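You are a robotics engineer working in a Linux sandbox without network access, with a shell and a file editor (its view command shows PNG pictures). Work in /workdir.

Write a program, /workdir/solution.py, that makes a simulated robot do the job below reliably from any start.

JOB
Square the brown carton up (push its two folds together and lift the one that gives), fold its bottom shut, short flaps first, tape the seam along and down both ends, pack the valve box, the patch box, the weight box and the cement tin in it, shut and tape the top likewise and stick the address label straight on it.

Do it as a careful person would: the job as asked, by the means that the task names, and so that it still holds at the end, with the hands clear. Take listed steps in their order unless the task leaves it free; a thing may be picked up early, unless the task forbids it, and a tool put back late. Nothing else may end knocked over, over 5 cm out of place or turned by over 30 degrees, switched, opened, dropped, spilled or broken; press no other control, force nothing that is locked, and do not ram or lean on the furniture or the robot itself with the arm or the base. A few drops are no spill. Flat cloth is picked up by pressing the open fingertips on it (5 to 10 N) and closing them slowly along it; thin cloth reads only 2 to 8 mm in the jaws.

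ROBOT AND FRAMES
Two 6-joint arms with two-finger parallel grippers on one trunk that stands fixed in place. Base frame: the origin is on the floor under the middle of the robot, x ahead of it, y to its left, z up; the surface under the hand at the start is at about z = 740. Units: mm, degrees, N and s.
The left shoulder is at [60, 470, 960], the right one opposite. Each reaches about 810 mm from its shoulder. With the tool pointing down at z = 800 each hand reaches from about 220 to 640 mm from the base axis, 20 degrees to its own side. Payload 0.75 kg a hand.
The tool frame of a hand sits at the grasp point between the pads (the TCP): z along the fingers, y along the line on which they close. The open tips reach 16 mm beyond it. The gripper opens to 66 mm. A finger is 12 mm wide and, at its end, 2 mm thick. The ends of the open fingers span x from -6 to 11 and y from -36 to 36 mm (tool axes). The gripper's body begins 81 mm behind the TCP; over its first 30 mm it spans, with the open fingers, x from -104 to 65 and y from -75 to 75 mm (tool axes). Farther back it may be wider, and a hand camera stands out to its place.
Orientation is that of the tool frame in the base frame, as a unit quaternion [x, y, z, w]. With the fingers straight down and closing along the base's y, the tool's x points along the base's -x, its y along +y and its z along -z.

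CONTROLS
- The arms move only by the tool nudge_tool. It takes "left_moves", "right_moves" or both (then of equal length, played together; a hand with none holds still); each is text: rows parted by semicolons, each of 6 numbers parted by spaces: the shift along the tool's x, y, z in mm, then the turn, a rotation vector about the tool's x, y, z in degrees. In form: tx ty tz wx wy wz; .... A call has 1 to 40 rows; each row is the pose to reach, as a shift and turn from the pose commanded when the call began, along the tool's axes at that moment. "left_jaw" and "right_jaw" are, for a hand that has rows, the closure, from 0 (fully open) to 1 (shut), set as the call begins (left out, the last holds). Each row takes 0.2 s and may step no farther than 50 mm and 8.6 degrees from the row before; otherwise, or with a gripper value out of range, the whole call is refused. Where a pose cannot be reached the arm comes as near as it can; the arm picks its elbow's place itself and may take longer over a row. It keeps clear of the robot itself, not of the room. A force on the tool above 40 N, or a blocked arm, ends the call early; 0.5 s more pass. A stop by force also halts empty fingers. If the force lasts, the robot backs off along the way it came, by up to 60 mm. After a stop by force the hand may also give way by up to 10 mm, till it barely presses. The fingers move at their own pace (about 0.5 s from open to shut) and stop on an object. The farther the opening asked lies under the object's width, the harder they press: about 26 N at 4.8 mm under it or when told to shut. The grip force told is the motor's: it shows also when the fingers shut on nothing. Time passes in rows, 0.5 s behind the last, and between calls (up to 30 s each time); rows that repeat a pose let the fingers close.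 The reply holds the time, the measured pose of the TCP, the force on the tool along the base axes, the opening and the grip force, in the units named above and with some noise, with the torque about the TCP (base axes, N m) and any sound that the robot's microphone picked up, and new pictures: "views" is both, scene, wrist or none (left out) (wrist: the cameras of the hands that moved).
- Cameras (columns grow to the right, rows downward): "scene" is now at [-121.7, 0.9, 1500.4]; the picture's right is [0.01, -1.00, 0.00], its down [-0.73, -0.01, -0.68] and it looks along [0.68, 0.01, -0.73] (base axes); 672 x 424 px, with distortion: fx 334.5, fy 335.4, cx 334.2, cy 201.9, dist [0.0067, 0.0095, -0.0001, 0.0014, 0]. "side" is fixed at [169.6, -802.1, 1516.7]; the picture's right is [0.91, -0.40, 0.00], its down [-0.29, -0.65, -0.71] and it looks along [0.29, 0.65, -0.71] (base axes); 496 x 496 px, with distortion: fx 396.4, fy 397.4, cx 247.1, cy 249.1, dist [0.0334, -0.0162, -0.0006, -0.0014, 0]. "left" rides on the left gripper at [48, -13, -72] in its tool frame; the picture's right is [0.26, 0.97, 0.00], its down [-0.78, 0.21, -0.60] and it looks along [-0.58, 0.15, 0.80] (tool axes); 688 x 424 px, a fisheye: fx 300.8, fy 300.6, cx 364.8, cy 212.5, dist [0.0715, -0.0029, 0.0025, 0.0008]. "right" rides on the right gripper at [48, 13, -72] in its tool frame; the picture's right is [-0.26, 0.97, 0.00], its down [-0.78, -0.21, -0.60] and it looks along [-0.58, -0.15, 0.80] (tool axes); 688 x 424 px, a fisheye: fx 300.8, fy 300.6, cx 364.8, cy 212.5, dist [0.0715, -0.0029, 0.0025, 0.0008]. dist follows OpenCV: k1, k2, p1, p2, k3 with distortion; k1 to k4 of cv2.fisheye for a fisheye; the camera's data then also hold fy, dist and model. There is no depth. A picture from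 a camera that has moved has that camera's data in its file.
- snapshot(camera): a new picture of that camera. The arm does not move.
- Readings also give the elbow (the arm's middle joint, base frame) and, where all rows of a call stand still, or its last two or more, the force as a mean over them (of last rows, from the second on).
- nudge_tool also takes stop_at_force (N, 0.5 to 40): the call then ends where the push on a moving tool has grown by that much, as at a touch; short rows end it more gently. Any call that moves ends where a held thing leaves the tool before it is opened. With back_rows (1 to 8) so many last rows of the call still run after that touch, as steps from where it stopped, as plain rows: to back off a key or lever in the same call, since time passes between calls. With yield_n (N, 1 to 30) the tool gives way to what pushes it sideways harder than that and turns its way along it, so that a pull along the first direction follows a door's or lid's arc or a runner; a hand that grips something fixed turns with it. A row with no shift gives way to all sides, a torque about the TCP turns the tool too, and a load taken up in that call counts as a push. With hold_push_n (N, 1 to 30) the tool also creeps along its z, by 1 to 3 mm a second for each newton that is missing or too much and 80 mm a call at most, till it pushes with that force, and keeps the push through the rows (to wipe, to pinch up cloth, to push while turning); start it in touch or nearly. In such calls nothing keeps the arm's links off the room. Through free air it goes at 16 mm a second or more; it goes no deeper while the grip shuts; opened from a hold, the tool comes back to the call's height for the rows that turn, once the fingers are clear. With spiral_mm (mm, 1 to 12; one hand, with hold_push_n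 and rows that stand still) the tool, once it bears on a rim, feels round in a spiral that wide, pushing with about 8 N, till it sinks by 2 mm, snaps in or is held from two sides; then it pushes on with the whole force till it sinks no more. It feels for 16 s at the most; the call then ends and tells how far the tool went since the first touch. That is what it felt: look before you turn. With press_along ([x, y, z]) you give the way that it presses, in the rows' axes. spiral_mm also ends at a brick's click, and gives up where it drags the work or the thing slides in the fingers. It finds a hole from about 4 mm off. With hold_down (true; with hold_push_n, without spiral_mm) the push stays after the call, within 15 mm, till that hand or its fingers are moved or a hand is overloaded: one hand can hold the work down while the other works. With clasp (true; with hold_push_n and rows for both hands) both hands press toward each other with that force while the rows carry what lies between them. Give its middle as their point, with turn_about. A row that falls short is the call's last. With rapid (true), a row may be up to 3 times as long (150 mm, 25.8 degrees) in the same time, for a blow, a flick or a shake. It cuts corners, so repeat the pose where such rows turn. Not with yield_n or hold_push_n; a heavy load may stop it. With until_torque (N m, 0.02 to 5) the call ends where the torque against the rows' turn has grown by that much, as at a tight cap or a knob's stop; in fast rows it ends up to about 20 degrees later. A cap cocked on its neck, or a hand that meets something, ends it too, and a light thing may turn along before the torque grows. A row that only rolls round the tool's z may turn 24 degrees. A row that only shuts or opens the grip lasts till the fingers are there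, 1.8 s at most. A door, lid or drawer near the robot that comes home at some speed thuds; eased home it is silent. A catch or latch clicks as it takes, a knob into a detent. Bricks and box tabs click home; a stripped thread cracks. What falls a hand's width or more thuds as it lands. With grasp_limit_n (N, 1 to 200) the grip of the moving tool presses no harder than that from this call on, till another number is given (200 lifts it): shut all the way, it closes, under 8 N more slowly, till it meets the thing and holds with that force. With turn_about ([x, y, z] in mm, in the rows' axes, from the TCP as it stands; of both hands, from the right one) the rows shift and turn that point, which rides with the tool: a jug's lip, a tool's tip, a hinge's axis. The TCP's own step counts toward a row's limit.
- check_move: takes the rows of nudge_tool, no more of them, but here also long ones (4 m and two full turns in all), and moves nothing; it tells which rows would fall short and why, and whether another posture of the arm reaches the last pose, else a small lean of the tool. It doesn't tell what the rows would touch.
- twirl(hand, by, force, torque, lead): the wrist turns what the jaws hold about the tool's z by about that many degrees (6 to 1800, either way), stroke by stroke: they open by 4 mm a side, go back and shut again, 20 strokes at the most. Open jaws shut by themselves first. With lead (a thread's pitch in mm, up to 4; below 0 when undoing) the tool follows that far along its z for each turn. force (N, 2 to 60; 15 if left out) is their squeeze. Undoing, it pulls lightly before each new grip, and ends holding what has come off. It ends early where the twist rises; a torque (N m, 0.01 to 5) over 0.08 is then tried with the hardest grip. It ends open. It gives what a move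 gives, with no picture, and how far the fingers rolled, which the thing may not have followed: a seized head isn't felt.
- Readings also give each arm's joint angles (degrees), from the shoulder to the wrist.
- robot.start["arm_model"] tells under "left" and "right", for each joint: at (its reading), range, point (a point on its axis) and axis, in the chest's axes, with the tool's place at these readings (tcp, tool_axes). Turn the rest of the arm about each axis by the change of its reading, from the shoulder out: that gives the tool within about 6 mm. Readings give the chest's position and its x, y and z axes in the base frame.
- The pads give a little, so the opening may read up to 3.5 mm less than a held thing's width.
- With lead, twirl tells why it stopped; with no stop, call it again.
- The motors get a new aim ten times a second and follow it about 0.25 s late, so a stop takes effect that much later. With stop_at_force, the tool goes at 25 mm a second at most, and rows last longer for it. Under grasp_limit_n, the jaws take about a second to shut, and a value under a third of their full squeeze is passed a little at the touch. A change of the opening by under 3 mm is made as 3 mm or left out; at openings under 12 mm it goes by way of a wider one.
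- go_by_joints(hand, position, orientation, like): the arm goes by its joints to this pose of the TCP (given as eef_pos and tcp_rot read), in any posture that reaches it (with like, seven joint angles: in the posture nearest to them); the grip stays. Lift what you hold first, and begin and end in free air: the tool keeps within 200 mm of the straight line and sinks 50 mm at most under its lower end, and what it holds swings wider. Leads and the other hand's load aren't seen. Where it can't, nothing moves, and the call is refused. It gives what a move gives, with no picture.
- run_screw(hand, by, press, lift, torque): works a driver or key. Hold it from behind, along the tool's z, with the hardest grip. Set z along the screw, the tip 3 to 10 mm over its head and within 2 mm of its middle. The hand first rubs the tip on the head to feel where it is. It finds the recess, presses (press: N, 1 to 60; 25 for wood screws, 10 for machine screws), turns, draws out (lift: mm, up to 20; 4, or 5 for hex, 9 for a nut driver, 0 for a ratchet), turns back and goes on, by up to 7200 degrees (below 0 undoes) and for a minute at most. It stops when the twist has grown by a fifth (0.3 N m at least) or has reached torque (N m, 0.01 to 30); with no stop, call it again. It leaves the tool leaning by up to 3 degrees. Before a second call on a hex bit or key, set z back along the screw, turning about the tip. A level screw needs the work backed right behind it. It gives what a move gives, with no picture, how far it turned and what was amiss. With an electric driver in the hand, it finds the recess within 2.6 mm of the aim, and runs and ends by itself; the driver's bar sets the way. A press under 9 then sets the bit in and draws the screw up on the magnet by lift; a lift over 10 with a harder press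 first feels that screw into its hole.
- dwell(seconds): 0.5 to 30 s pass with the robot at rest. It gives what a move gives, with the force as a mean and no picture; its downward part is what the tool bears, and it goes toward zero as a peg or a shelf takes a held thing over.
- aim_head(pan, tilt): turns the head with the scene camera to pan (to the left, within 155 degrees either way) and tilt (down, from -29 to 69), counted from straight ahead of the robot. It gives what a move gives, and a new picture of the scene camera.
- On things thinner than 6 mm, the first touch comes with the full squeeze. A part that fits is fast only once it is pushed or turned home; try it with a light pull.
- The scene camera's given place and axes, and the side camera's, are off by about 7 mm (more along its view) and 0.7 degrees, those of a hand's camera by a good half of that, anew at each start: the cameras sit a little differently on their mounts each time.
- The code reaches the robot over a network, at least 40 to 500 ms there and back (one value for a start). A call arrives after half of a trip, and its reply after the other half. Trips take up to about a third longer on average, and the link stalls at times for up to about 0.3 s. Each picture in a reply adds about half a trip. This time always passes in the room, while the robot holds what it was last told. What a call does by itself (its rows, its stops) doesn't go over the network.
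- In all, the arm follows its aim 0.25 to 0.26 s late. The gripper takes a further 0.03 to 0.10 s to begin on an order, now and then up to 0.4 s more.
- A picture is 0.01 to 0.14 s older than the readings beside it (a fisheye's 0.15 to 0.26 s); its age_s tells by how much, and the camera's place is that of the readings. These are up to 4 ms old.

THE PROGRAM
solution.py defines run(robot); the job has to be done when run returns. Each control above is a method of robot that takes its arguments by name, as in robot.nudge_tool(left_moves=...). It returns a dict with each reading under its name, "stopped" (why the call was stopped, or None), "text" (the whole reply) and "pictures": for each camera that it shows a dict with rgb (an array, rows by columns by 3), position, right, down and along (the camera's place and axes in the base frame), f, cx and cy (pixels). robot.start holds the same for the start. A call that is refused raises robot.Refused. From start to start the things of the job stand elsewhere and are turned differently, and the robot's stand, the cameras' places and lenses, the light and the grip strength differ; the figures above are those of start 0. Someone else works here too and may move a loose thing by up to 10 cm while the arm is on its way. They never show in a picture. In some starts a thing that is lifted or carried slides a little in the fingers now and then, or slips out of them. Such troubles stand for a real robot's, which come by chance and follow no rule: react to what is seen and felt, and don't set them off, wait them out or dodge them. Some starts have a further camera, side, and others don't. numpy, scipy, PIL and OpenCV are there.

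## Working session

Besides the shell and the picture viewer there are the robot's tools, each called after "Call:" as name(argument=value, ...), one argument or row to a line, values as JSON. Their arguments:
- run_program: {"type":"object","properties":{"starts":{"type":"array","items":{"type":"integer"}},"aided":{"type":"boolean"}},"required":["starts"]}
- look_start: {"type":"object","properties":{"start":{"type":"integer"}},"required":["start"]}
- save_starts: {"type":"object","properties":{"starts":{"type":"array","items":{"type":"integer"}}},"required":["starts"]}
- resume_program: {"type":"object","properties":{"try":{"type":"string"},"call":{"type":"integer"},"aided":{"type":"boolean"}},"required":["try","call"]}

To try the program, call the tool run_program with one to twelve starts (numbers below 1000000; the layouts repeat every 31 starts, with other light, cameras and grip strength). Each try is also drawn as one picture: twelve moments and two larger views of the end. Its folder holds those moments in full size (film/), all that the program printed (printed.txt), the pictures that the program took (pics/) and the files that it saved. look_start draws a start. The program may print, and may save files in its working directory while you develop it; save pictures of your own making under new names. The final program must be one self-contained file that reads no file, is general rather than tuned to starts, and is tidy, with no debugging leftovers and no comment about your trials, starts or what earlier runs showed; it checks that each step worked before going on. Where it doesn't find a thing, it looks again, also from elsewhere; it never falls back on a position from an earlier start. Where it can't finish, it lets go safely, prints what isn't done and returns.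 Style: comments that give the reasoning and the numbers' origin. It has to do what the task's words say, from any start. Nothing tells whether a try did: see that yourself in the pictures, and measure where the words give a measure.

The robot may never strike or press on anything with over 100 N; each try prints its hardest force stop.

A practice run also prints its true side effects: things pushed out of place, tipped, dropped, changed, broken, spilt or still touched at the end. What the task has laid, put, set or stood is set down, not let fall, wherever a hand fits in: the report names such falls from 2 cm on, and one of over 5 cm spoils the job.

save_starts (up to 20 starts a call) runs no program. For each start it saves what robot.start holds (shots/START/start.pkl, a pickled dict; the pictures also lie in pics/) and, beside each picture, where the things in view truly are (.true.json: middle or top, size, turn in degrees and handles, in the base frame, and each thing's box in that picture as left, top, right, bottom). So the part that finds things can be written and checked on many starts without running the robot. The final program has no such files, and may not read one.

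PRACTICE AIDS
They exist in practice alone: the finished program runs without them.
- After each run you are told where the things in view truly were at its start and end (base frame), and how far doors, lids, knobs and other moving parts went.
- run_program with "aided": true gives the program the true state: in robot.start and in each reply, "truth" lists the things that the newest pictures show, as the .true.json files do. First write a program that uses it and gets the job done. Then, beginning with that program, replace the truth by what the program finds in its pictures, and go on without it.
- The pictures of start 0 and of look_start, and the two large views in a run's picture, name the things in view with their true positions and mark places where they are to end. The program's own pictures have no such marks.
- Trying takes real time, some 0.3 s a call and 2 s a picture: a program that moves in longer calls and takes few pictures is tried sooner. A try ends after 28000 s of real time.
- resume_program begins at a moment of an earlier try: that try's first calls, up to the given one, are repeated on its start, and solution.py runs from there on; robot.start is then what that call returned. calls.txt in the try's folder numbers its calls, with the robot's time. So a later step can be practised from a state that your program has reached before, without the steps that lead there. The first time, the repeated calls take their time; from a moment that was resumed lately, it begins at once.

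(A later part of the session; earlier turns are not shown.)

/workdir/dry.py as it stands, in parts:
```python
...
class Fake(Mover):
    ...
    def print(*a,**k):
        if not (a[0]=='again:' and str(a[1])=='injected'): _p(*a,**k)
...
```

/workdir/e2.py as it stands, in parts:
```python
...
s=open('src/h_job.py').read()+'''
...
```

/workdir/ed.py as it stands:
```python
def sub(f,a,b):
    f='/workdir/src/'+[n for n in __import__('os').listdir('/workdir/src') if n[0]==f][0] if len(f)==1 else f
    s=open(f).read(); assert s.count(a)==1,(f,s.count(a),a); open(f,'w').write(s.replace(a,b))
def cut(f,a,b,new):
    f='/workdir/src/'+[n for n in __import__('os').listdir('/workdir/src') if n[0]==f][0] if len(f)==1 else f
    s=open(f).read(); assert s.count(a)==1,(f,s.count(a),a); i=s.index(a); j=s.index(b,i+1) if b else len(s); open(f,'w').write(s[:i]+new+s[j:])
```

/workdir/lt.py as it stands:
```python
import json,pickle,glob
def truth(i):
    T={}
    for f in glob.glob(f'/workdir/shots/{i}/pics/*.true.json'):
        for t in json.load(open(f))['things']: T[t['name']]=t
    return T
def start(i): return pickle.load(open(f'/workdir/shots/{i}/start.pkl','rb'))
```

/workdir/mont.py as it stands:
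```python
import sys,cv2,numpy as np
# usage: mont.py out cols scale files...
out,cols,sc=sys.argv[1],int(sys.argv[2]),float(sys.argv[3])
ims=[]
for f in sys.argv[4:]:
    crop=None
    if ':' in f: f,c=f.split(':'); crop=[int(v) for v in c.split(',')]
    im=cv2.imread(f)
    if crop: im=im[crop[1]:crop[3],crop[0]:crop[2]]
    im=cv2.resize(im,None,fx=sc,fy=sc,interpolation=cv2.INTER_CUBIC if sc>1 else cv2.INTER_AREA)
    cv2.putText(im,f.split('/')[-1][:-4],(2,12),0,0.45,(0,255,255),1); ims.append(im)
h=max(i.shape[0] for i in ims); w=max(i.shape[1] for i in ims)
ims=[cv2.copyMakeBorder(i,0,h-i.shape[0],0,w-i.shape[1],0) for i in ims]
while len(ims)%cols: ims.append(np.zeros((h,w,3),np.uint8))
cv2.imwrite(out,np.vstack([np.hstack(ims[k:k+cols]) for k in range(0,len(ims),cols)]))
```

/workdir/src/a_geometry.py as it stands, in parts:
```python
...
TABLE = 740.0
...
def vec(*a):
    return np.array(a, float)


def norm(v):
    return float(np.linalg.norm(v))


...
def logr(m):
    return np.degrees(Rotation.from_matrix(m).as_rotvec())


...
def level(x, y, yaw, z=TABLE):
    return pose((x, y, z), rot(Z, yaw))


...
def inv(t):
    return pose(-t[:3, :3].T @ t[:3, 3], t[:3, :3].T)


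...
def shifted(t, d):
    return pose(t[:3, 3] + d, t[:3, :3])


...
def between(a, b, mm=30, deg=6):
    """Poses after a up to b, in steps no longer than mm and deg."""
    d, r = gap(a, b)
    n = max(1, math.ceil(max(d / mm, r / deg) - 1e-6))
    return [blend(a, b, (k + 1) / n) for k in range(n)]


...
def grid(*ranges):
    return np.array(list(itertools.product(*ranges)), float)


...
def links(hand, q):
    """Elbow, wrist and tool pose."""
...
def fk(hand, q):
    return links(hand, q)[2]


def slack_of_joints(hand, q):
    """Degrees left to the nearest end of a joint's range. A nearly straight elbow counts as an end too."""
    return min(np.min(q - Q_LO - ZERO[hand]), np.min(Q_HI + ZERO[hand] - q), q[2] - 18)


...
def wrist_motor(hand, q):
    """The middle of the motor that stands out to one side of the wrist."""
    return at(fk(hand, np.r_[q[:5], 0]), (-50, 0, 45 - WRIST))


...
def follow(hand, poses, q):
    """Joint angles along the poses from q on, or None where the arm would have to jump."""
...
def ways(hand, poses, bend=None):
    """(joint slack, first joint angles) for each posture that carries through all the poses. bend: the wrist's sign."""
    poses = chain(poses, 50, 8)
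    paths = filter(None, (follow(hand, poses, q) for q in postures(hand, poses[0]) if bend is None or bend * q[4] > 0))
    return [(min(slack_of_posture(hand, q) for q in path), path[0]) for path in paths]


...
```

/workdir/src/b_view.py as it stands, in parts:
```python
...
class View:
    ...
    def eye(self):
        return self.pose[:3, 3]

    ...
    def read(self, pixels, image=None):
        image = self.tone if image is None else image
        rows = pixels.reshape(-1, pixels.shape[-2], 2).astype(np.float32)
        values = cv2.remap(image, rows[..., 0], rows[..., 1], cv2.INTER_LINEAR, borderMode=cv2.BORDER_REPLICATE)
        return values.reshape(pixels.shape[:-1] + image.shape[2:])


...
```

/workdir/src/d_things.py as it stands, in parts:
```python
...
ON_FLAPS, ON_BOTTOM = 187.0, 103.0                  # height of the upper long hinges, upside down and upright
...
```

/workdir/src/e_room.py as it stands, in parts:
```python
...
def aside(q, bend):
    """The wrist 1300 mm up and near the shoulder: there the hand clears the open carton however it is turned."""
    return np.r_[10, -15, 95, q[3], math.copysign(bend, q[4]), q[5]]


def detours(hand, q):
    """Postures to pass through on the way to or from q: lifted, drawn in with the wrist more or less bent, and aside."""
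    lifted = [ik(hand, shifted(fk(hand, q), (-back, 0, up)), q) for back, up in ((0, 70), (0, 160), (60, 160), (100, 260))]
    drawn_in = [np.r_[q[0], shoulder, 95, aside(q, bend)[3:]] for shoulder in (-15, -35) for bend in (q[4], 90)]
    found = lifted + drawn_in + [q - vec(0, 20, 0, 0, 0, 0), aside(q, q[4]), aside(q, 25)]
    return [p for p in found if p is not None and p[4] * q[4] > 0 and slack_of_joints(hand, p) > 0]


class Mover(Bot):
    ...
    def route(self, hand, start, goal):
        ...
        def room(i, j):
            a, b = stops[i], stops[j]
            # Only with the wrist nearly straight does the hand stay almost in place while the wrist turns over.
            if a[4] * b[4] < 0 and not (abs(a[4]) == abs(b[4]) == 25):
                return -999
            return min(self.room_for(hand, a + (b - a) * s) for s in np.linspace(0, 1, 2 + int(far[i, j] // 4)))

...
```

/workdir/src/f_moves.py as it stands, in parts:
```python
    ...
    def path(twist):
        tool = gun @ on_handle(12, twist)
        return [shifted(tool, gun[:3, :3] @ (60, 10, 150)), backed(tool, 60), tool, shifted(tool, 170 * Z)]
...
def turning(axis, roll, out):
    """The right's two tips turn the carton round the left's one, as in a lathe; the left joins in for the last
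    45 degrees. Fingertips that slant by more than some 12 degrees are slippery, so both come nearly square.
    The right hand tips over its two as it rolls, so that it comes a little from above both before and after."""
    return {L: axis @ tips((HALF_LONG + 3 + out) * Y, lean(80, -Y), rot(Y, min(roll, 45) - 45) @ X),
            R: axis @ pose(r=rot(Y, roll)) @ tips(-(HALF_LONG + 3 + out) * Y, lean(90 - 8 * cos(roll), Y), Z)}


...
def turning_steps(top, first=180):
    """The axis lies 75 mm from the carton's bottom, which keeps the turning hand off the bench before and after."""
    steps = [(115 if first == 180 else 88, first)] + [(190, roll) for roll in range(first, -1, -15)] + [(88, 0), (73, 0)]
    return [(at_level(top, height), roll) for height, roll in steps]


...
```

Call:
run_program(
  starts=[1,2,4,8],
  aided=true,
)

```text
start 1: the program ran to its end; ended at 2570 s after 1074 calls; force stops 1, the hardest at 40 N; side effects: none; picture: runs/099_start1/film.png
truly, at the start (base frame, mm): brown carton middle [442.0, -192.0, 742.0], turned -75.0 degrees; valve box middle [317.0, 270.0, 761.0], turned -166.0 degrees; brown carton inside top [399.0, -203.0, 828.0], turned -75.0 degrees; patch box middle [435.0, 121.0, 756.0], turned 165.0 degrees; weight box middle [407.0, 224.0, 757.0], turned -89.0 degrees; cement tin middle [361.0, 26.0, 766.0], turned -94.0 degrees; address label middle [566.0, 149.0, 815.0], turned -59.0 degrees; brown carton left bottom flap middle [346.0, -181.0, 749.0], turned to 0.0 degrees (shut 90.0, open 0.0); brown carton left wall middle [433.0, -158.0, 749.0], turned to 2.0 degrees (shut 90.0, open 0.0); brown carton front bottom flap middle [352.0, -216.0, 742.0], turned to 0.0 degrees (shut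 90.0, open 0.0); brown carton left top flap middle [520.0, -134.0, 749.0], turned to 0.0 degrees (shut 90.0, open 0.0); brown carton front top flap middle [533.0, -167.0, 742.0], turned to 0.0 degrees (shut 90.0, open 0.0); brown carton back bottom flap middle [396.0, -380.0, 752.0], turned to 0.0 degrees (shut 90.0, open 0.0); brown carton back wall middle [486.0, -356.0, 752.0], turned to 178.0 degrees (shut 90.0, open 0.0); brown carton right bottom flap middle [408.0, -413.0, 745.0], turned to -0.0 degrees (shut 90.0, open 0.0); brown carton right wall middle [495.0, -390.0, 745.0], turned to 2.0 degrees (shut 90.0, open 0.0)
truly, at the end (base frame, mm): brown carton middle [581.0, -17.0, 792.0], turned -52.0 degrees; valve box middle [577.0, -85.0, 768.0], turned 124.0 degrees; brown carton inside top [513.0, -71.0, 748.0], turned -52.0 degrees; patch box middle [523.0, -11.0, 763.0], turned 128.0 degrees; weight box middle [462.0, -56.0, 764.0], turned 128.0 degrees; cement tin middle [518.0, -135.0, 773.0], turned -4.0 degrees; address label middle [566.0, 149.0, 815.0], turned -59.0 degrees; brown carton back top flap middle [472.0, -104.0, 870.0], turned to 52.1 degrees (shut 90.0, open 0.0)
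truly, parts that move: brown carton left bottom flap turns from 90 (shut) to 0 (open) degrees: 0 at the start, -0.1 to 116.2 on the way, 89.7 at the end; brown carton left wall turns from 90 (shut) to 0 (open) degrees: 2 at the start, 2 to 134.4 on the way, 89.8 at the end; brown carton front bottom flap turns from 90 (shut) to 0 (open) degrees: 0 at the start, 0 to 90.3 on the way, 90 at the end; brown carton left top flap turns from 90 (shut) to 0 (open) degrees: 0 at the start, 0 to 117.2 on the way, 87.3 at the end; brown carton front top flap turns from 90 (shut) to 0 (open) degrees: 0 at the start, -1.2 to 90.3 on the way, 34.5 at the end; brown carton back bottom flap turns from 90 (shut) to 0 (open) degrees: 0 at the start, -0.7 to 90.3 on the way, 90 at the end; brown carton back wall turns from 90 (shut) to 0 (open) degrees: 178 at the start, 45.6 to 178 on the way, 90.2 at the end; brown carton right bottom flap turns from 90 (shut) to 0 (open) degrees: -0 at the start, -0.1 to 121.9 on the way, 89.7 at the end
again: a move was stopped in row 28 (left hand): the force on the tool passed its limit at 40 N (the readings are from after the stop); the commanded pose is now the measured one [('turn_over', 2321), ('clasp', 2280), ('move', 752)]
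tape has a gap
tape has a gap
tape has a gap
again: the tape has a gap [('finish_taping', 2252)]
tape has a gap
tape has a gap
again: the tape gun isn't seen in the hand [('finish_taping', 2251), ('lay_tape', 2214), ('hover', 2183)]
tape has a gap
again: the right arm can't reach [ 715. -401.  975.] [('finish_taping', 2251), ('lay_tape', 2210), ('travel', 1189)]
tape has a gap
again: the right arm can't reach [522. -72. 979.] [('finish_taping', 2251), ('lay_tape', 2205), ('fold_long', 2001)]
FAILED 18 put the gun back and check the top's tape Trouble("the right arm can't reach [522. -72. 979.]")

start 2: the program ran to its end; ended at 1280 s after 630 calls; force stops 1, the hardest at 40 N; side effects: depot label is still touched; picture: runs/099_start2/film.png
truly, at the start (base frame, mm): valve box middle [321.0, 35.0, 761.0], turned 91.0 degrees; brown carton inside top [409.0, -172.0, 828.0], turned -82.0 degrees; patch box middle [338.0, 226.0, 756.0], turned -124.0 degrees; weight box middle [455.0, 152.0, 757.0], turned -18.0 degrees; cement tin middle [490.0, 10.0, 766.0], turned -89.0 degrees; address label middle [554.0, 140.0, 815.0], turned -92.0 degrees; brown carton front bottom flap middle [360.0, -179.0, 742.0], turned to 0.0 degrees (shut 90.0, open 0.0); brown carton back bottom flap middle [384.0, -347.0, 752.0], turned to 0.0 degrees (shut 90.0, open 0.0); brown carton left bottom flap middle [360.0, -144.0, 749.0], turned to 0.0 degrees (shut 90.0, open 0.0); brown carton back wall middle [477.0, -335.0, 752.0], turned to 178.0 degrees (shut 90.0, open 0.0); brown carton left wall middle [449.0, -132.0, 749.0], turned to 2.0 degrees (shut 90.0, open 0.0); brown carton front top flap middle [546.0, -154.0, 742.0], turned to 0.0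 degrees (shut 90.0, open 0.0); brown carton back top flap middle [570.0, -322.0, 752.0], turned to 0.0 degrees (shut 90.0, open 0.0); brown carton left top flap middle [538.0, -119.0, 749.0], turned to 0.0 degrees (shut 90.0, open 0.0); red tape gun middle [432.0, -541.0, 769.0], turned 8.0 degrees; spare tape roll middle [470.0, 300.0, 764.0], turned -90.0 degrees
truly, at the end (base frame, mm): valve box middle [463.0, -205.0, 768.0], turned -58.0 degrees; brown carton inside top [393.0, -187.0, 748.0], turned -53.0 degrees; patch box middle [399.0, -131.0, 763.0], turned 128.0 degrees; weight box middle [340.0, -177.0, 764.0], turned -53.0 degrees; cement tin middle [396.0, -248.0, 773.0], turned -28.0 degrees; address label middle [548.0, 556.0, 1340.0], turned -76.0 degrees; brown carton right top flap middle [440.0, -252.0, 839.0], turned to 90.0 degrees (shut 90.0, open 0.0); brown carton back top flap middle [359.0, -215.0, 843.0], turned to 90.2 degrees (shut 90.0, open 0.0); brown carton front top flap middle [428.0, -161.0, 843.0], turned to 90.2 degrees (shut 90.0, open 0.0)
truly, parts that move: brown carton front bottom flap turns from 90 (shut) to 0 (open) degrees: 0 at the start, -1.5 to 90.3 on the way, 90 at the end; brown carton back bottom flap turns from 90 (shut) to 0 (open) degrees: 0 at the start, -1.5 to 90.3 on the way, 90 at the end; brown carton left bottom flap turns from 90 (shut) to 0 (open) degrees: 0 at the start, 0 to 111.7 on the way, 89.7 at the end; brown carton back wall turns from 90 (shut) to 0 (open) degrees: 178 at the start, 46.1 to 178 on the way, 90.9 at the end; brown carton left wall turns from 90 (shut) to 0 (open) degrees: 2 at the start, 2 to 133.9 on the way, 89.1 at the end; brown carton front top flap turns from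 90 (shut) to 0 (open) degrees: 0 at the start, -2.1 to 90.3 on the way, 90.2 at the end; brown carton back top flap turns from 90 (shut) to 0 (open) degrees: 0 at the start, 0 to 90.3 on the way, 90.2 at the end; brown carton left top flap turns from 90 (shut) to 0 (open) degrees: 0 at the start, 0 to 115.1 on the way, 90 at the end
again: a move was stopped in row 3 (right hand): the force on the tool passed its limit at 40 N (the readings are from after the stop); the commanded pose is now the measured one [('turn_over', 2321), ('clasp', 2282), ('move', 752)]
again: go_by_joints was refused: it found no way there; nothing moved [('stick_label', 2421), ('see_held_label', 2395), ('travel', 1190)]
again: go_by_joints was refused: it found no way there; nothing moved [('stick_label', 2421), ('see_held_label', 2395), ('travel', 1190)]
again: go_by_joints was refused: it found no way there; nothing moved [('stick_label', 2421), ('see_held_label', 2395), ('travel', 1190)]
again: go_by_joints was refused: it found no way there; nothing moved [('stick_label', 2421), ('see_held_label', 2395), ('travel', 1190)]
FAILED 19 stick the label on Trouble('go_by_joints was refused: it found no way there; nothing moved')

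start 4: the program ran to its end; ended at 919 s after 427 calls; force stops 0; side effects: none; picture: runs/099_start4/film.png
truly, at the start (base frame, mm): brown carton middle [471.0, -230.0, 742.0], turned -68.0 degrees; valve box middle [324.0, -5.0, 761.0], turned -23.0 degrees; brown carton inside top [430.0, -247.0, 828.0], turned -68.0 degrees; patch box middle [563.0, 131.0, 756.0], turned -5.0 degrees; weight box middle [349.0, 192.0, 757.0], turned 113.0 degrees; cement tin middle [453.0, 40.0, 766.0], turned 85.0 degrees; address label middle [570.0, 14.0, 815.0], turned -121.0 degrees; brown carton left bottom flap middle [375.0, -231.0, 749.0], turned to 0.0 degrees (shut 90.0, open 0.0); brown carton front bottom flap middle [384.0, -265.0, 742.0], turned to 0.0 degrees (shut 90.0, open 0.0); brown carton left wall middle [458.0, -198.0, 749.0], turned to 2.0 degrees (shut 90.0, open 0.0); brown carton left top flap middle [542.0, -164.0, 749.0], turned to 0.0 degrees (shut 90.0, open 0.0); brown carton front top flap middle [558.0, -195.0, 742.0], turned to 0.0 degrees (shut 90.0, open 0.0); brown carton back bottom flap middle [448.0, -423.0, 752.0], turned to 0.0 degrees (shut 90.0, open 0.0); brown carton back wall middle [535.0, -388.0, 752.0], turned to 178.0 degrees (shut 90.0, open 0.0); label feeder middle [592.0, 1.0, 777.0], turned -121.0 degrees; brown carton back top flap middle [622.0, -353.0, 752.0], turned to 0.0 degrees (shut 90.0, open 0.0)
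truly, at the end (base frame, mm): brown carton middle [423.0, -28.0, 792.0], turned -71.0 degrees; valve box middle [325.0, 289.0, 761.0], turned 3.0 degrees; brown carton inside top [341.0, -56.0, 748.0], turned -71.0 degrees; patch box middle [561.0, 141.0, 756.0], turned -40.0 degrees; weight box middle [349.0, 192.0, 757.0], turned 113.0 degrees; cement tin middle [404.0, 104.0, 766.0], turned 53.0 degrees; address label middle [570.0, 14.0, 815.0], turned -121.0 degrees
truly, parts that move: brown carton left bottom flap turns from 90 (shut) to 0 (open) degrees: 0 at the start, 0 to 108.7 on the way, 89.9 at the end; brown carton front bottom flap turns from 90 (shut) to 0 (open) degrees: 0 at the start, 0 to 90.3 on the way, 90.1 at the end; brown carton left wall turns from 90 (shut) to 0 (open) degrees: 2 at the start, 2 to 133.1 on the way, 89.2 at the end; brown carton left top flap turns from 90 (shut) to 0 (open) degrees: 0 at the start, 0 to 0.1 on the way, 0 at the end; brown carton front top flap turns from 90 (shut) to 0 (open) degrees: 0 at the start, -1 to 2.3 on the way, 0.5 at the end; brown carton back bottom flap turns from 90 (shut) to 0 (open) degrees: 0 at the start, -1.5 to 90.3 on the way, 90.2 at the end; brown carton back wall turns from 90 (shut) to 0 (open) degrees: 178 at the start, 46.9 to 178 on the way, 90.8 at the end; brown carton back top flap turns from 90 (shut) to 0 (open) degrees: 0 at the start, -0.2 to 2.7 on the way, 0.7 at the end
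again: go_by_joints was refused: it found no way there; nothing moved [('pack', 2339), ('travel', 1190), ('go', 1180)]
again: go_by_joints was refused: it found no way there; nothing moved [('pack', 2339), ('travel', 1190), ('go', 1180)]
again: go_by_joints was refused: it found no way there; nothing moved [('pack', 2339), ('travel', 1190), ('go', 1180)]
again: go_by_joints was refused: it found no way there; nothing moved [('pack', 2339), ('travel', 1190), ('go', 1180)]
FAILED 10 pack the valve box Trouble('go_by_joints was refused: it found no way there; nothing moved')

start 8: the program ran to its end; ended at 515 s after 210 calls; force stops 0; side effects: none; picture: runs/099_start8/film.png
truly, at the start (base frame, mm): brown carton middle [393.0, -13.0, 742.0], turned -90.0 degrees; valve box middle [305.0, 192.0, 761.0], turned -29.0 degrees; brown carton inside top [349.0, -13.0, 828.0], turned -90.0 degrees; patch box middle [346.0, 364.0, 756.0], turned -57.0 degrees; weight box middle [446.0, 322.0, 757.0], turned -13.0 degrees; cement tin middle [467.0, 173.0, 766.0], turned -117.0 degrees; address label middle [568.0, 277.0, 815.0], turned -107.0 degrees; brown carton left wall middle [394.0, 22.0, 749.0], turned to 2.0 degrees (shut 90.0, open 0.0); brown carton left bottom flap middle [304.0, 23.0, 749.0], turned to 0.0 degrees (shut 90.0, open 0.0); brown carton front bottom flap middle [300.0, -12.0, 742.0], turned to 0.0 degrees (shut 90.0, open 0.0); brown carton left top flap middle [484.0, 21.0, 749.0], turned to 0.0 degrees (shut 90.0, open 0.0); brown carton front top flap middle [487.0, -14.0, 742.0], turned to 0.0 degrees (shut 90.0, open 0.0); brown carton back wall middle [392.0, -183.0, 752.0], turned to 178.0 degrees (shut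 90.0, open 0.0); brown carton back bottom flap middle [298.0, -182.0, 752.0], turned to 0.0 degrees (shut 90.0, open 0.0); spare tape roll middle [470.0, 450.0, 764.0], turned -90.0 degrees; brown carton back top flap middle [486.0, -184.0, 752.0], turned to 0.0 degrees (shut 90.0, open 0.0)
truly, at the end (base frame, mm): brown carton middle [428.0, -221.0, 876.0], turned 40.0 degrees; valve box middle [311.0, 270.0, 761.0], turned 0.0 degrees; brown carton inside top [372.0, -154.0, 921.0], turned 40.0 degrees; patch box middle [346.0, 364.0, 756.0], turned -57.0 degrees; weight box middle [446.0, 322.0, 757.0], turned -13.0 degrees; cement tin middle [467.0, 173.0, 766.0], turned -117.0 degrees; address label middle [568.0, 277.0, 815.0], turned -107.0 degrees; brown carton front bottom flap middle [428.0, -221.0, 970.0], turned to -0.8 degrees (shut 90.0, open 0.0); brown carton left bottom flap middle [323.0, -211.0, 966.0], turned to 1.4 degrees (shut 90.0, open 0.0); brown carton right bottom flap middle [510.0, -58.0, 966.0], turned to 1.4 degrees (shut 90.0, open 0.0); brown carton back bottom flap middle [405.0, -49.0, 970.0], turned to -0.9 degrees (shut 90.0, open 0.0); brown carton left wall middle [322.0, -212.0, 876.0], turned to 56.9 degrees (shut 90.0, open 0.0); brown carton right wall middle [511.0, -58.0, 876.0], turned to 56.9 degrees (shut 90.0, open 0.0); brown carton back wall middle [406.0, -49.0, 876.0], turned to 123.1 degrees (shut 90.0, open 0.0); spare tape roll middle [470.0, 450.0, 764.0], turned -90.0 degrees
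truly, parts that move: brown carton left wall turns from 90 (shut) to 0 (open) degrees: 2 at the start, 2 to 135 on the way, 56.9 at the end; brown carton left bottom flap turns from 90 (shut) to 0 (open) degrees: 0 at the start, 0 to 1.4 on the way, 1.4 at the end; brown carton front bottom flap turns from 90 (shut) to 0 (open) degrees: 0 at the start, -1.3 to 0.3 on the way, -0.8 at the end; brown carton left top flap turns from 90 (shut) to 0 (open) degrees: 0 at the start, 0 to 0 on the way, 0 at the end; brown carton front top flap turns from 90 (shut) to 0 (open) degrees: 0 at the start, -0.8 to 1.1 on the way, -0.6 at the end; brown carton back wall turns from 90 (shut) to 0 (open) degrees: 178 at the start, 45 to 178 on the way, 123.1 at the end; brown carton back bottom flap turns from 90 (shut) to 0 (open) degrees: 0 at the start, -1.8 to 0.1 on the way, -0.9 at the end; brown carton back top flap turns from 90 (shut) to 0 (open) degrees: 0 at the start, 0 to 1.7 on the way, 0.9 at the end
again: the carton won't stay square [('square_up', 1909)]
again: the carton isn't seen standing [('fold_short', 1987), ('see_standing', 1961)]
again: the carton isn't seen standing [('fold_short', 1975), ('see_flaps', 1967), ('see_standing', 1961)]
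again: the carton isn't seen standing [('fold_short', 1975), ('see_flaps', 1967), ('see_standing', 1961)]
again: the carton isn't seen standing [('fold_short', 1975), ('see_flaps', 1967), ('see_standing', 1961)]
FAILED 5 fold the bottom's short flaps Trouble("the carton isn't seen standing")
```

```bash
cd /workdir; python3 - <<'E'
from ed import *
sub('e','''[q - vec(0, 20, 0, 0, 0, 0), aside(q, q[4]), aside(q, 25)]
    return [p for p in found if p is not None and p[4] * q[4] > 0 and slack_of_joints(hand, p) > 0]''','''[q - vec(0, 20, 0, 0, 0, 0), aside(q, q[4]), aside(q, 25)]
    return [p for p in found if p is not None and p[4] * q[4] > 0 and slack_of_joints(hand, p) > 0] + [aside(q, 25) * (1, 1, 1, 1, -1, 1)]''')
sub('e','''            # Only with the wrist nearly straight does the hand stay almost in place while the wrist turns over.
            if a[4] * b[4] < 0 and not (abs(a[4]) == abs(b[4]) == 25):''','''            # The controller picks the way on which the wrist bends over; it is only sure where no other joint moves.
            if a[4] * b[4] < 0 and np.delete(a - b, 4).any():''')
sub('e','lifted, drawn in with the wrist more or less bent, and aside."""','lifted, drawn in, and aside with the wrist bent either way."""')
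E
grep -E "===|tape|seam|stands|turned|give|carried|PRINT" runs/099_start1/log.txt | sed "s/ [lrfk][bt]=-\?[0-9]*\b//g" | cut -c1-210 | head -70
```

```text
#28 === done 0 calibrate cpu 30 t None
#42 === done 1 find the things cpu 1 t None
#72 === done 2 make room cpu 2 t 155.0
#116 === done 3 square the carton up cpu 2 t None
#128 stands 0.55 lies 0.25
#129 === done 4 stand it up cpu 1 t None
#140 === done 5 fold the bottom's short flaps cpu 1 t None
#180 seam hold [-0.9 10.2  8.8]
#180 === done 6 fold the bottom's long flaps cpu 1 t 443.8
#181 seam hold [-0.9 10.3  8.3]
#235 taped K [ 380.5 -177.7  876.2] yaw 41.4 l_z 0.00 h_z -1.00 th 90
#238 === done 7 tape the bottom cpu 7 t 573.4
#254 tape [[ 13.  12.  16.  19.  21.  19.  21.  20.  20.  21.  23.  21.  96.  95.   0.   0.]
#254 === done 8 put the gun back and check the bottom's tape cpu 2 t None
#265 give -3 3.1 [-6.2 17.1  5.8] [24.  -0.6 -7.8]
#266 give -5 6.6 [-8.3 18.8  6. ] [25.5 -2.2 -7.6]
#267 give -7 10.7 [-10.8  21.6   7.4] [27.2 -4.7 -6.8]
#269 carried K [341.5 -55.8 877.2] yaw 18.0 l_z -0.00 h_z -1.00 th 90
#279 give -3 3.3 [-8.  13.7  8.9] [ 9.6 -1.6 -8.1]
#280 give -5 7.1 [-9.7 17.4 10.3] [ 7.9 -7.3 -4.2]
#281 give -7 11.4 [-11.2  22.7  11.1] [ 11.6 -10.1  -7.7]
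#283 PRINT again: a move was stopped in row 28 (left hand): the force on the tool passed its limit at 40 N (the readings are from after the stop); the commanded pose is now the measured one [('turn_over', 2321)
#285 seam hold [  4.1 118.7 -74.6]
#291 turned {180: (array([306.4, -69.9,  13.1]), 0.48), 0: (array([305.2, -72.1,  13.5]), 0.59), 90: (array([273.7, -80.8,  12. ]), 0.44)}
#291 === done 9 turn the carton over cpu 3 t None
#300 give -3 3.6 [-5.  14.6  4.4] [-3.8 -7.9  4.8]
#301 give -5 6.9 [-7.5 17.6  5.9] [-4.6 -8.9  5.4]
#302 give -7 10.6 [-9.7 23.5  8.5] [ -0.8 -13.6   4.6]
#304 carried K [335.1 -56.5 792.4] yaw 17.2 l_z -0.00 h_z 1.00 th 90
#328 === done 10 pack the valve box cpu 1 t None
#349 === done 11 pack the patch box cpu 1 t None
#373 === done 12 pack the weight box cpu 1 t None
#397 === done 13 pack the cement tin cpu 1 t None
#408 give -3 3.9 [-6.5 13.5  6.6] [ 8.2 -3.1 -1.1]
#409 give -5 7.7 [-10.5  17.5   6.3] [ 7.4 -6.9 -1.8]
#410 give -7 11.7 [-12.5  23.1   9.8] [ 8.6 -8.4 -2. ]
#412 carried K [ 391.9 -186.   792.4] yaw 38.7 l_z 0.00 h_z 1.00 th 90
#416 === done 14 slide the carton back cpu 1 t None
#427 === done 15 fold the top's short flaps cpu 1 t None
#465 seam hold [-0.7 10.5  8.5]
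#465 === done 16 fold the top's long flaps cpu 1 t 1172.3
#466 seam hold [-0.8 10.1  9.2]
#516 taped K [ 392.9 -186.8  792.3] yaw 39.0 l_z 0.00 h_z 1.00 th 90
#519 === done 17 tape the top cpu 6 t 1296.0
#535 tape [[ -0.   1.   5.   5.  43.  -0.  -0.  -0.   5.   6.   5. -10.  96.  87.  -0.  -0.]
#535 PRINT tape has a gap
#536 seam hold [319.2 306.2 462. ]
#580 seam hold [-1.5  9.   8.3]
#629 taped K [ 394.2 -187.5  792.3] yaw 38.3 l_z 0.00 h_z 1.00 th 90
#648 tape [[ -1.   1.   6.   4.  47. -10. -15.   6.   8.   4.   6.  -9.  97.  83.  -0.  -0.]
#648 PRINT tape has a gap
#649 seam hold [317.4 311.8 461. ]
#693 seam hold [-0.4  9.8  9.6]
#743 taped K [ 395.5 -188.5  792.3] yaw 37.7 l_z 0.00 h_z 1.00 th 90
#762 tape [[ -3.   1.   4.   6.  59. -10. -11.   9.   5.   6.   5.  -9.  95.  80.  -0.  -0.]
#762 PRINT tape has a gap
#762 PRINT again: the tape has a gap [('finish_taping', 2252)]
#763 seam hold [313.6 317.  459.2]
#775 tape [[ -3.   2.   7.   4.  57.  -8.  -0.  18.   5.   7.   6.  -9.  98.  83.  -0.  -0.]
#775 PRINT tape has a gap
#776 seam hold [315.4 310.1 464.7]
#819 seam hold [-1.3  8.8  9.1]
#867 taped K [ 396.2 -189.9  792.3] yaw 37.4 l_z 0.00 h_z 1.00 th 90
#886 tape [[ -0.   5.   4.   5.  28.  -0.  -0.  -0.   7.   7.   5.  -8.  95.  84.  -0.  -0.]
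#886 PRINT tape has a gap
#887 seam hold [331.5 303.4 458.5]
#931 seam hold [-1.3  9.7  9.4]
#964 PRINT again: the tape gun isn't seen in the hand [('finish_taping', 2251), ('lay_tape', 2214), ('hover', 2183)]
#965 seam hold [-4.1 -6.5  9.1]
#981 tape [[ -3.  -8. -15.  -9. -10.  -0.  -8. -27. -15.  -9.  -2.  -5.  92.  89.  -0.  -0.]
```

```bash
cd /workdir; grep -A1 -E "^#(254|535) tape" runs/099_start1/log.txt | cut -c1-130; ls runs/099_start1/s25* runs/099_start1/s53* | grep png | tr '\n' ' '; sed -n '/^def tape_marks/,/^$/p' src/d_things.py; D=runs/099_start1; python3 mont.py v/a.png 2 1 $(ls $D/s25[0-4]_*png | tail -2) $(ls $D/s53[0-5]_*png | tail -2)
```

```text
#254 tape [[ 13.  12.  16.  19.  21.  19.  21.  20.  20.  21.  23.  21.  96.  95.   0.   0.]
 [ 22.  21.  30.  40.  50.  58.  57.  65.  60.   0.   0.   0.   0.   0. 145.  27.]]
--
#535 tape [[ -0.   1.   5.   5.  43.  -0.  -0.  -0.   5.   6.   5. -10.  96.  87.  -0.  -0.]
 [-10.   0.  15.  13.   0.  -0.  -0.  -0.  13.  16.   0.   0.   0.   0. 114.  15.]]
runs/099_start1/s250_scene.png runs/099_start1/s251_scene.png runs/099_start1/s254_right.png runs/099_start1/s257_scene.png runs/099_start1/s531_scene.png runs/099_start1/s532_scene.png runs/099_start1/s535_right.png runs/099_start1/s538_scene.png def tape_marks(view, top, spots):
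    """By how much the tape's orange (0.1 to 0.3 on top, 0.5 to 1 on the walls) shows at each spot of the seam."""
    points = at(top, spots[:, None] + grid((-52, -42, 42, 52, -9, 9), [0], [0]))
    pixels = view.pixel(points)
    tones, free = view.read(pixels), unhidden(view.eye, at(top, spots), tube(top, ON_BOTTOM, 0, (90,) * 4)[1])
    warmth = tones[..., :2].sum(2)
    return (warmth[:, 4:].mean(1) - np.median(warmth[:, :4], axis=1)) * (free & np.all(view.holds(pixels) & (warmth > 0.2), 1))
```

View /workdir/v/a.png

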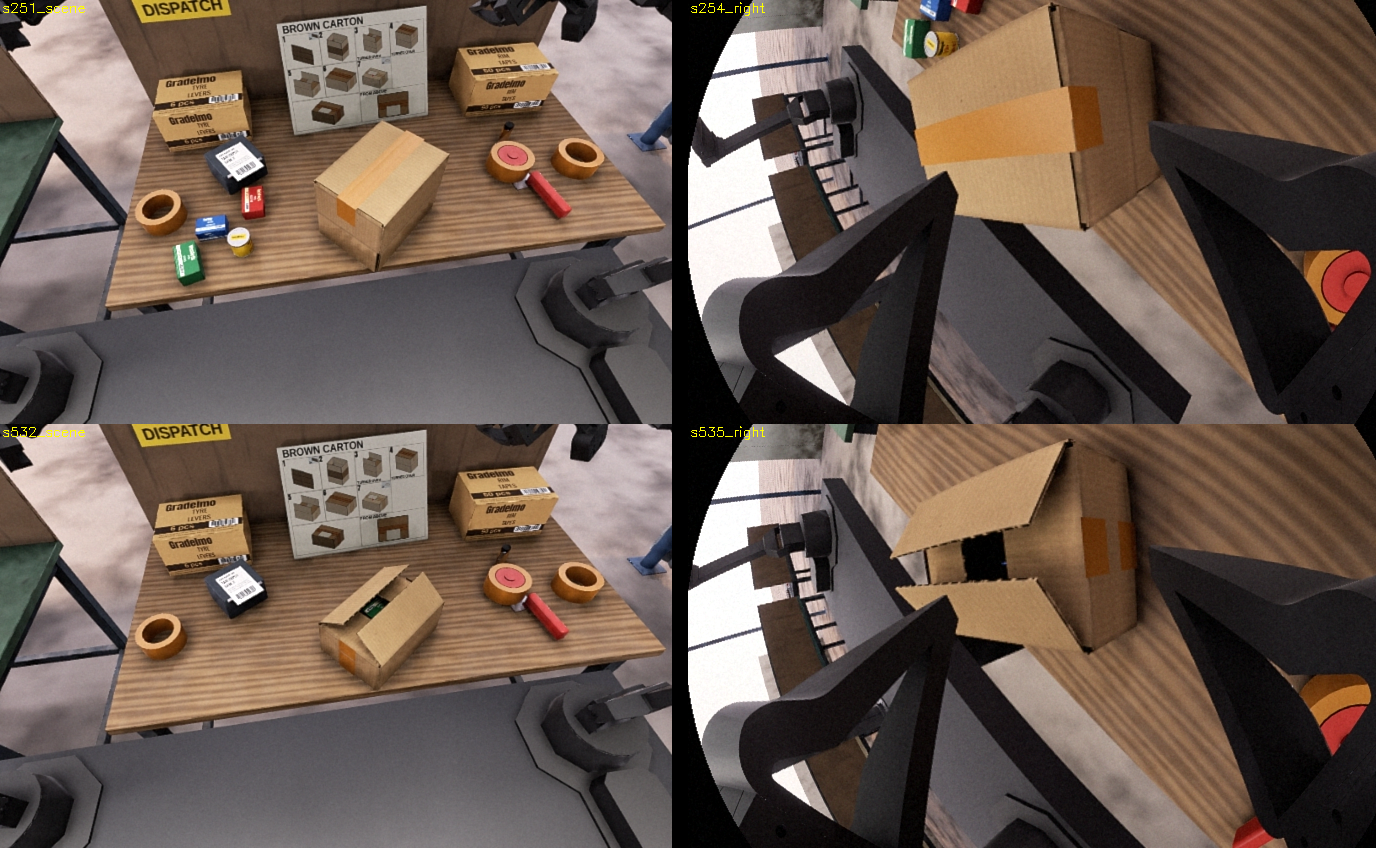

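```bash
cd /workdir; grep -E "lag|held|standing" runs/099_start1/log.txt | awk -F'[# ]' '($2>180&&$2<236)||($2>465&&$2<520)' | sed "s/ [lrfk][bt]=-\?[0-9]*\b//g; s/  */ /g" | cut -c1-130
```

```text
#182 standing [ 385.9 -179.6 41.6 -1. 98.4 84.1 91.8 87.8] 0.59 K [ 380.5 -177.8 876.2] yaw 41.4 l_z 0.00 h_z -1.00 th 90
#194 held [ 47.1 0.2 -194.4 -12.8] 0.86 w 21.8 roller [-142.4 -443.1 -100.1]
#198 held [ 47.3 0.2 -195. -13.5] 0.74 w 21.8 roller [ -2.8 -201.5 11.2]
#199 [-146. -26. 153.] lag [-2.3 0.1 -7. ] 21.8
#202 held [ 47.7 -0.3 -195.1 -14.1] 0.78 w 21.8 roller [ 2.1 -147. -30.8]
#204 [-135. -26. 153.] lag [ 1.3 0.5 -5.8] 21.8
#205 [-132.5 -26. 153. ] lag [ 0. -2. -4.6] 21.8
#206 [-130. -26. 153.] lag [-0.5 -3.6 -4.5] 21.8 rip
#207 [-132.5 -6. 153. ] lag [-0.1 -1.8 -6. ] 21.8
#208 [-130. -6. 153.] lag [-1.2 -2.7 -6.2] 21.8 rip
#209 [-113. 35. 90.] lag [ 1.7 0.5 -8.4] 21.8
#212 held [ 47.7 -0.7 -194.2 -14.2] 0.79 w 21.8 roller [ -2. -114. 33.8]
#213 [-113. 14. 90.] lag [-1. 1.9 1.7] 21.8
#214 [-113. 12. 90.] lag [-1.9 2. 3.6] 21.8
#215 [-113. 10. 90.] lag [-2. 1.7 6. ] 21.8 rip
#216 [-35. 6. 90.] lag [-3.6 -0.1 8.6] 21.8 rip rip
#221 [110. 6. 90.] lag [-0.2 -0.9 7.8] 21.8 rip rip rip rip
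#222 [146. 20. 55.] lag [-1.2 3. -6.5] 21.8
#223 [146. -6. 12.] lag [-2.1 1.1 -5.5] 21.8
#226 held [ 46.8 -1.3 -196.1 -13.4] 0.74 w 21.8 roller [ -1.4 143.6 -5.6]
#228 [135. -6. 12.] lag [ 0.5 1.2 -4.6] 21.8
#229 [132.5 -6. 12. ] lag [ 0.5 3.5 -5. ] 21.8
#230 [130. -6. 12.] lag [-0.3 4.7 -4.7] 21.8
#231 [127.5 -6. 12. ] lag [-0.8 6.2 -3.6] 21.8 rip
#232 [130. -26. 12.] lag [-0.8 3.4 -2.3] 21.8
#233 [127.5 -26. 12. ] lag [-1. 5.7 -4.5] 21.8
#234 [125. -26. 12.] lag [-1.5 7.3 -3. ] 21.8 rip
#467 standing [ 397.7 -189. 39. 0.3 93.4 91.4 89. 87.6] 0.68 K [ 392.9 -186.8 792.3] yaw 39.0 l_z 0.00 h_z 1.00 th 90
#479 held [ 47.1 -0.2 -193.5 -12.7] 0.79 w 21.8 roller [-124.8 -434.6 -6.1]
#483 held [ 47.4 -0.3 -193.9 -14.2] 0.71 w 21.8 roller [ -1.3 -200.4 29.7]
#484 [-146. -26. 153.] lag [ 0.2 0.7 14.6] 21.8
#487 held [ 47.3 -0.4 -194. -13.8] 0.79 w 21.8 roller [ -0.6 -144.3 -28.6]
#489 [-135. -26. 153.] lag [-0.9 0.8 -3.8] 21.8
#490 [-132.5 -26. 153. ] lag [-0.9 -1.5 -2.4] 21.8 rip
#491 [-135. -6. 153.] lag [-1.1 1.2 -2.5] 21.8
#492 [-132.5 -6. 153. ] lag [-2.3 -1.1 -1.3] 21.8 rip
#493 [-113. 35. 90.] lag [-3.9 1.6 7.5] 21.8
#496 held [ 47.5 -0.9 -194. -14.1] 0.81 w 21.8 roller [ 1.1 -117.2 41.2]
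#497 [-113. 14. 90.] lag [-1.1 2.4 11.4] 21.8
#498 [-35. 10. 90.] lag [-2.7 1.8 8.9] 21.8
#503 [110. 10. 90.] lag [-3.7 1.5 11.1] 21.8 snap
#504 [146. 20. 55.] lag [-5.7 3. 5.5] 21.8
#505 [146. -6. 12.] lag [-2.1 -1.8 4.6] 21.8
#508 held [ 47.4 -1.2 -194.9 -13.7] 0.78 w 21.8 roller [ 0.8 144.7 -2.2]
#510 [135. -6. 12.] lag [-1.2 1.9 -0.8] 21.8
#511 [132.5 -6. 12. ] lag [-1.7 3.4 1. ] 21.8
#512 [130. -6. 12.] lag [-2. 5.3 0.7] 21.8
#513 [127.5 -6. 12. ] lag [-1.7 6.4 2.2] 21.8 rip
#514 [130. -26. 12.] lag [-0.4 3.9 5.9] 21.8
#515 [127.5 -26. 12. ] lag [-0.7 5.6 6.1] 21.8 rip
#517 [160. 110. 70.] lag [-7.9 6.4 4.4] 21.8 snap
```

```bash
cd /workdir; for s in 1 2 4; do echo == $s; awk '/done 8 /{f=1} /done 9 /{f=0} f' runs/099_start$s/log.txt | tail -n +2| sed "s/ [lrfk][bt]=-\?[0-9]*\b//g; s/  */ /g" | cut -c1-170 | tail -12; done; sed -n '283,285p' runs/099_start1/calls.txt | cut -c1-200
```

```text
== 1
#267 give -7 10.7 [-10.8 21.6 7.4] [27.2 -4.7 -6.8]
#269 carried K [341.5 -55.8 877.2] yaw 18.0 l_z -0.00 h_z -1.00 th 90
#269 l at [305.2 75.7 902.4] err [ 1.6 3.2 -3.9] [0.7 0.1 0. ] F [ 6.6 -2.7 -9.4] w 0.0
#269 r at [ 389.4 -189.4 903.6] err [ 3. -7. -2.7] [-0.4 -0.3 -0.8] F [13.1 -4.3 -9.3] w 65.9
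#273 standing [344.2 -55.2 18. -0.7 82. 92.8 74. 85.1] 0.55 K [339.3 -55.4 876. ] yaw 18.1 l_z -0.00 h_z -1.00 th 90
#279 give -3 3.3 [-8. 13.7 8.9] [ 9.6 -1.6 -8.1]
#280 give -5 7.1 [-9.7 17.4 10.3] [ 7.9 -7.3 -4.2]
#281 give -7 11.4 [-11.2 22.7 11.1] [ 11.6 -10.1 -7.7]
#283 nudge_tool stopped in row 28 (left hand): the force on the tool passed its limit at 40 N (the readings are from after the stop); the commanded pose is now the measur
#283 PRINT again: a move was stopped in row 28 (left hand): the force on the tool passed its limit at 40 N (the readings are from after the stop); the commanded pose is n
#285 seam hold [ 4.1 118.7 -74.6]
#291 turned {180: (array([306.4, -69.9, 13.1]), 0.48), 0: (array([305.2, -72.1, 13.5]), 0.59), 90: (array([273.7, -80.8, 12. ]), 0.44)}
== 2
#278 l at [304.5 76.3 905. ] err [ 1.4 2.4 -1.3] [ 0.5 -0.1 0.1] F [ 6.5 -1.5 -7.9] w 0.0
#278 r at [ 392.4 -191. 906.8] err [ 5.5 -7.1 0.4] [-0.3 -0.5 -0.8] F [-9.2 -8.8 4.3] w 65.9
#282 standing [345.5 -54.5 18.1 -1.7 83.6 88.8 74.1 86.1] 0.60 K [341.8 -55.5 876. ] yaw 17.9 l_z 0.00 h_z -1.00 th 89
#288 give -3 6.6 [-9.1 16.1 8.7] [11.1 -4.5 -6.7]
#289 give -5 10.3 [-10.1 21.5 10.9] [11.2 -7.1 -5.5]
#292 carried K [349.8 -56.3 797.9] yaw 18.2 l_z -0.05 h_z 1.00 th 89
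#292 l at [304.1 75.7 816.9] err [0.8 1. 1.1] [-0.1 -0.2 0. ] F [-7.3 10.1 13.4] w 0.0
#292 r at [ 394.3 -190.9 814.4] err [ 6.5 -7. -0.8] [-0.2 -0.7 -0.8] F [ -7. -10.5 7. ] w 26.0
#293 nudge_tool stopped in row 3 (right hand): the force on the tool passed its limit at 40 N (the readings are from after the stop); the commanded pose is now the measur
#293 PRINT again: a move was stopped in row 3 (right hand): the force on the tool passed its limit at 40 N (the readings are from after the stop); the commanded pose is n
#295 seam hold [ 1.1 124.4 -113.2]
#301 turned {180: (array([355.9, -53.7, 18.5]), 0.57), 0: (array([353.5, -52.5, 18.4]), 0.63), 90: (array([329.9, -64.9, 19.1]), 0.48)}
== 4
#305 give -7 9.3 [-8.3 18.4 6. ] [28. -3.4 -6.9]
#307 carried K [341.3 -53.9 878. ] yaw 18.7 l_z -0.02 h_z -1.00 th 89
#307 l at [304.1 73.2 906.7] err [0.3 1.5 0.3] [0.3 0.2 0.1] F [ 6.8 -1.7 -9.5] w 0.0
#307 r at [ 391.7 -188.7 906.6] err [ 5.5 -6.9 0.3] [-0.4 -0.6 -1. ] F [-8.2 -7.9 5.7] w 66.0
#311 standing [346. -58.6 17.9 -1.7 85. 93.9 74.5 87. ] 0.58 K [339. -54.2 876. ] yaw 18.2 l_z -0.00 h_z -1.00 th 89
#317 give -3 2.4 [-5.8 11.5 8.8] [ 5.7 -2.1 -4.5]
#318 give -5 5.7 [-7.9 15.5 9.9] [10.5 -3.4 -4.7]
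#319 give -7 9.9 [-9.9 19.4 11.5] [14.1 -8.5 -6.4]
#322 carried K [342.8 -57.7 798.7] yaw 18.8 l_z -0.04 h_z 1.00 th 89
#322 l at [306.1 70.5 814.5] err [ 1.2 1.8 -1.3] [0.3 0. 0.5] F [-6.6 10.5 10.2] w 0.0
#322 r at [ 392.9 -193. 813.4] err [ 5.9 -7.1 -1.9] [-0.4 -0.8 -0.9] F [-2.8 -8.6 4.8] w 26.2
#326 turned {180: (array([349.8, -60.7, 18.7]), 0.57), 0: (array([347.5, -60. , 18.6]), 0.61), 90: (array([324. , -73.1, 19. ]), 0.46)}
283 700.5 s nudge_tool
284 702.1 s nudge_tool
285 706.7 s nudge_tool
```

```bash
cd /workdir; grep -E "^#28[23] nudge" runs/099_start1/log.txt | cut -c150-400; grep -E "^#293 nudge" runs/099_start2/log.txt | cut -c150-400; ls runs/099_start1/film | head -14 | tr '\n' ' '; cat > /tmp/j.py <<'E'
exec(open('t0.py').read())
def jac(h,q):
    t=fk(h,q); J=[]
    for k in range(6):
        u=fk(h,q+0.01*np.eye(6)[k]); J.append(np.r_[(u-t)[:3,3]/1000,np.radians(logr(u[:3,:3]@t[:3,:3].T))]/math.radians(0.01))
    return np.array(J)   # J^T
def phantom(h,q,tau=(1.5,2.5,1.5,.25,.25,.2)):
    A=np.linalg.inv(jac(h,q))[:3]*tau
    return max(norm(A@s) for s in grid(*[(1,-1)]*6))
if __name__=='__main__':
  P=level(345,-55,18,TABLE+ON_FLAPS)
  for h in (L,R):
    S=turning_steps(P); path=[turning(*s,-9)[h] for s in S]+[turning(*S[-1],18)[h]]; path+=[shifted(path[-1],70*Z)]
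    for sl,q in ways(h,path):
        if sl>-2:
            qs=[q]
            for a,b in zip(path,path[1:]): qs.append(follow(h,between(a,b),qs[-1])[-1])
            print(h,round(sl),[round(phantom(h,q)) for q in qs]); print(qs[-3],qs[-2],wrist_motor(h,qs[-2]),links(h,qs[-2])[0])
E
python3 /tmp/j.py
```

```text
ose is now the measured one 
ose is now the measured one 
00_0s.png 01_1283s.png 02_1655s.png 03_1879s.png 04_2096s.png 05_2163s.png 06_2354s.png 07_2410s.png 08_2452s.png 09_2533s.png 10_2548s.png 11_2570s.png left 19 [15, 15, 15, 15, 15, 15, 15, 15, 15, 15, 15, 15, 15, 15, 15, 15, 15, 16]
[  49.2   40.9  131.5  156.5   73.  -131.5] [  46.9   40.4  136.5  154.6   77.1 -133.2] [247.3 249.5 793.4] [ 223.9  295.1 1150. ]
left 28 [15, 15, 15, 15, 15, 15, 15, 15, 15, 15, 15, 15, 15, 15, 15, 15, 15, 16]
[ 49.2  40.9 131.5 -23.5 -73.   48.5] [ 46.9  40.4 136.5 -25.4 -77.1  46.8] [250.4 232.3 891.9] [ 223.9  295.1 1150. ]
right 21 [15, 14, 14, 14, 14, 14, 14, 14, 15, 15, 15, 15, 15, 14, 15, 15, 15, 15]
[  14.7   49.1  104.3   83.5   84.3 -153.3] [  10.9   49.3  103.7   80.    86.1 -153.2] [ 464.8 -350.7  792.6] [ 321.6 -419.8 1110.4]
```

```bash
cd /workdir; cat > peek.py <<'E'
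import cv2
def run(robot):
    print("\n".join(l for l in robot.start["text"].split("\n") if l.startswith(("left_e","right_e","left_j","right_j","left_ft","right_ft","left_wr","right_wr")))[:900])
    for c in ("scene","left","right","side"):
        try: cv2.imwrite("p_%s.png"%c,robot.snapshot(camera=c)["pictures"][c]["rgb"][:,:,::-1])
        except Exception as e: pass
E
cp peek.py solution.py
```

```text
(no output)
```

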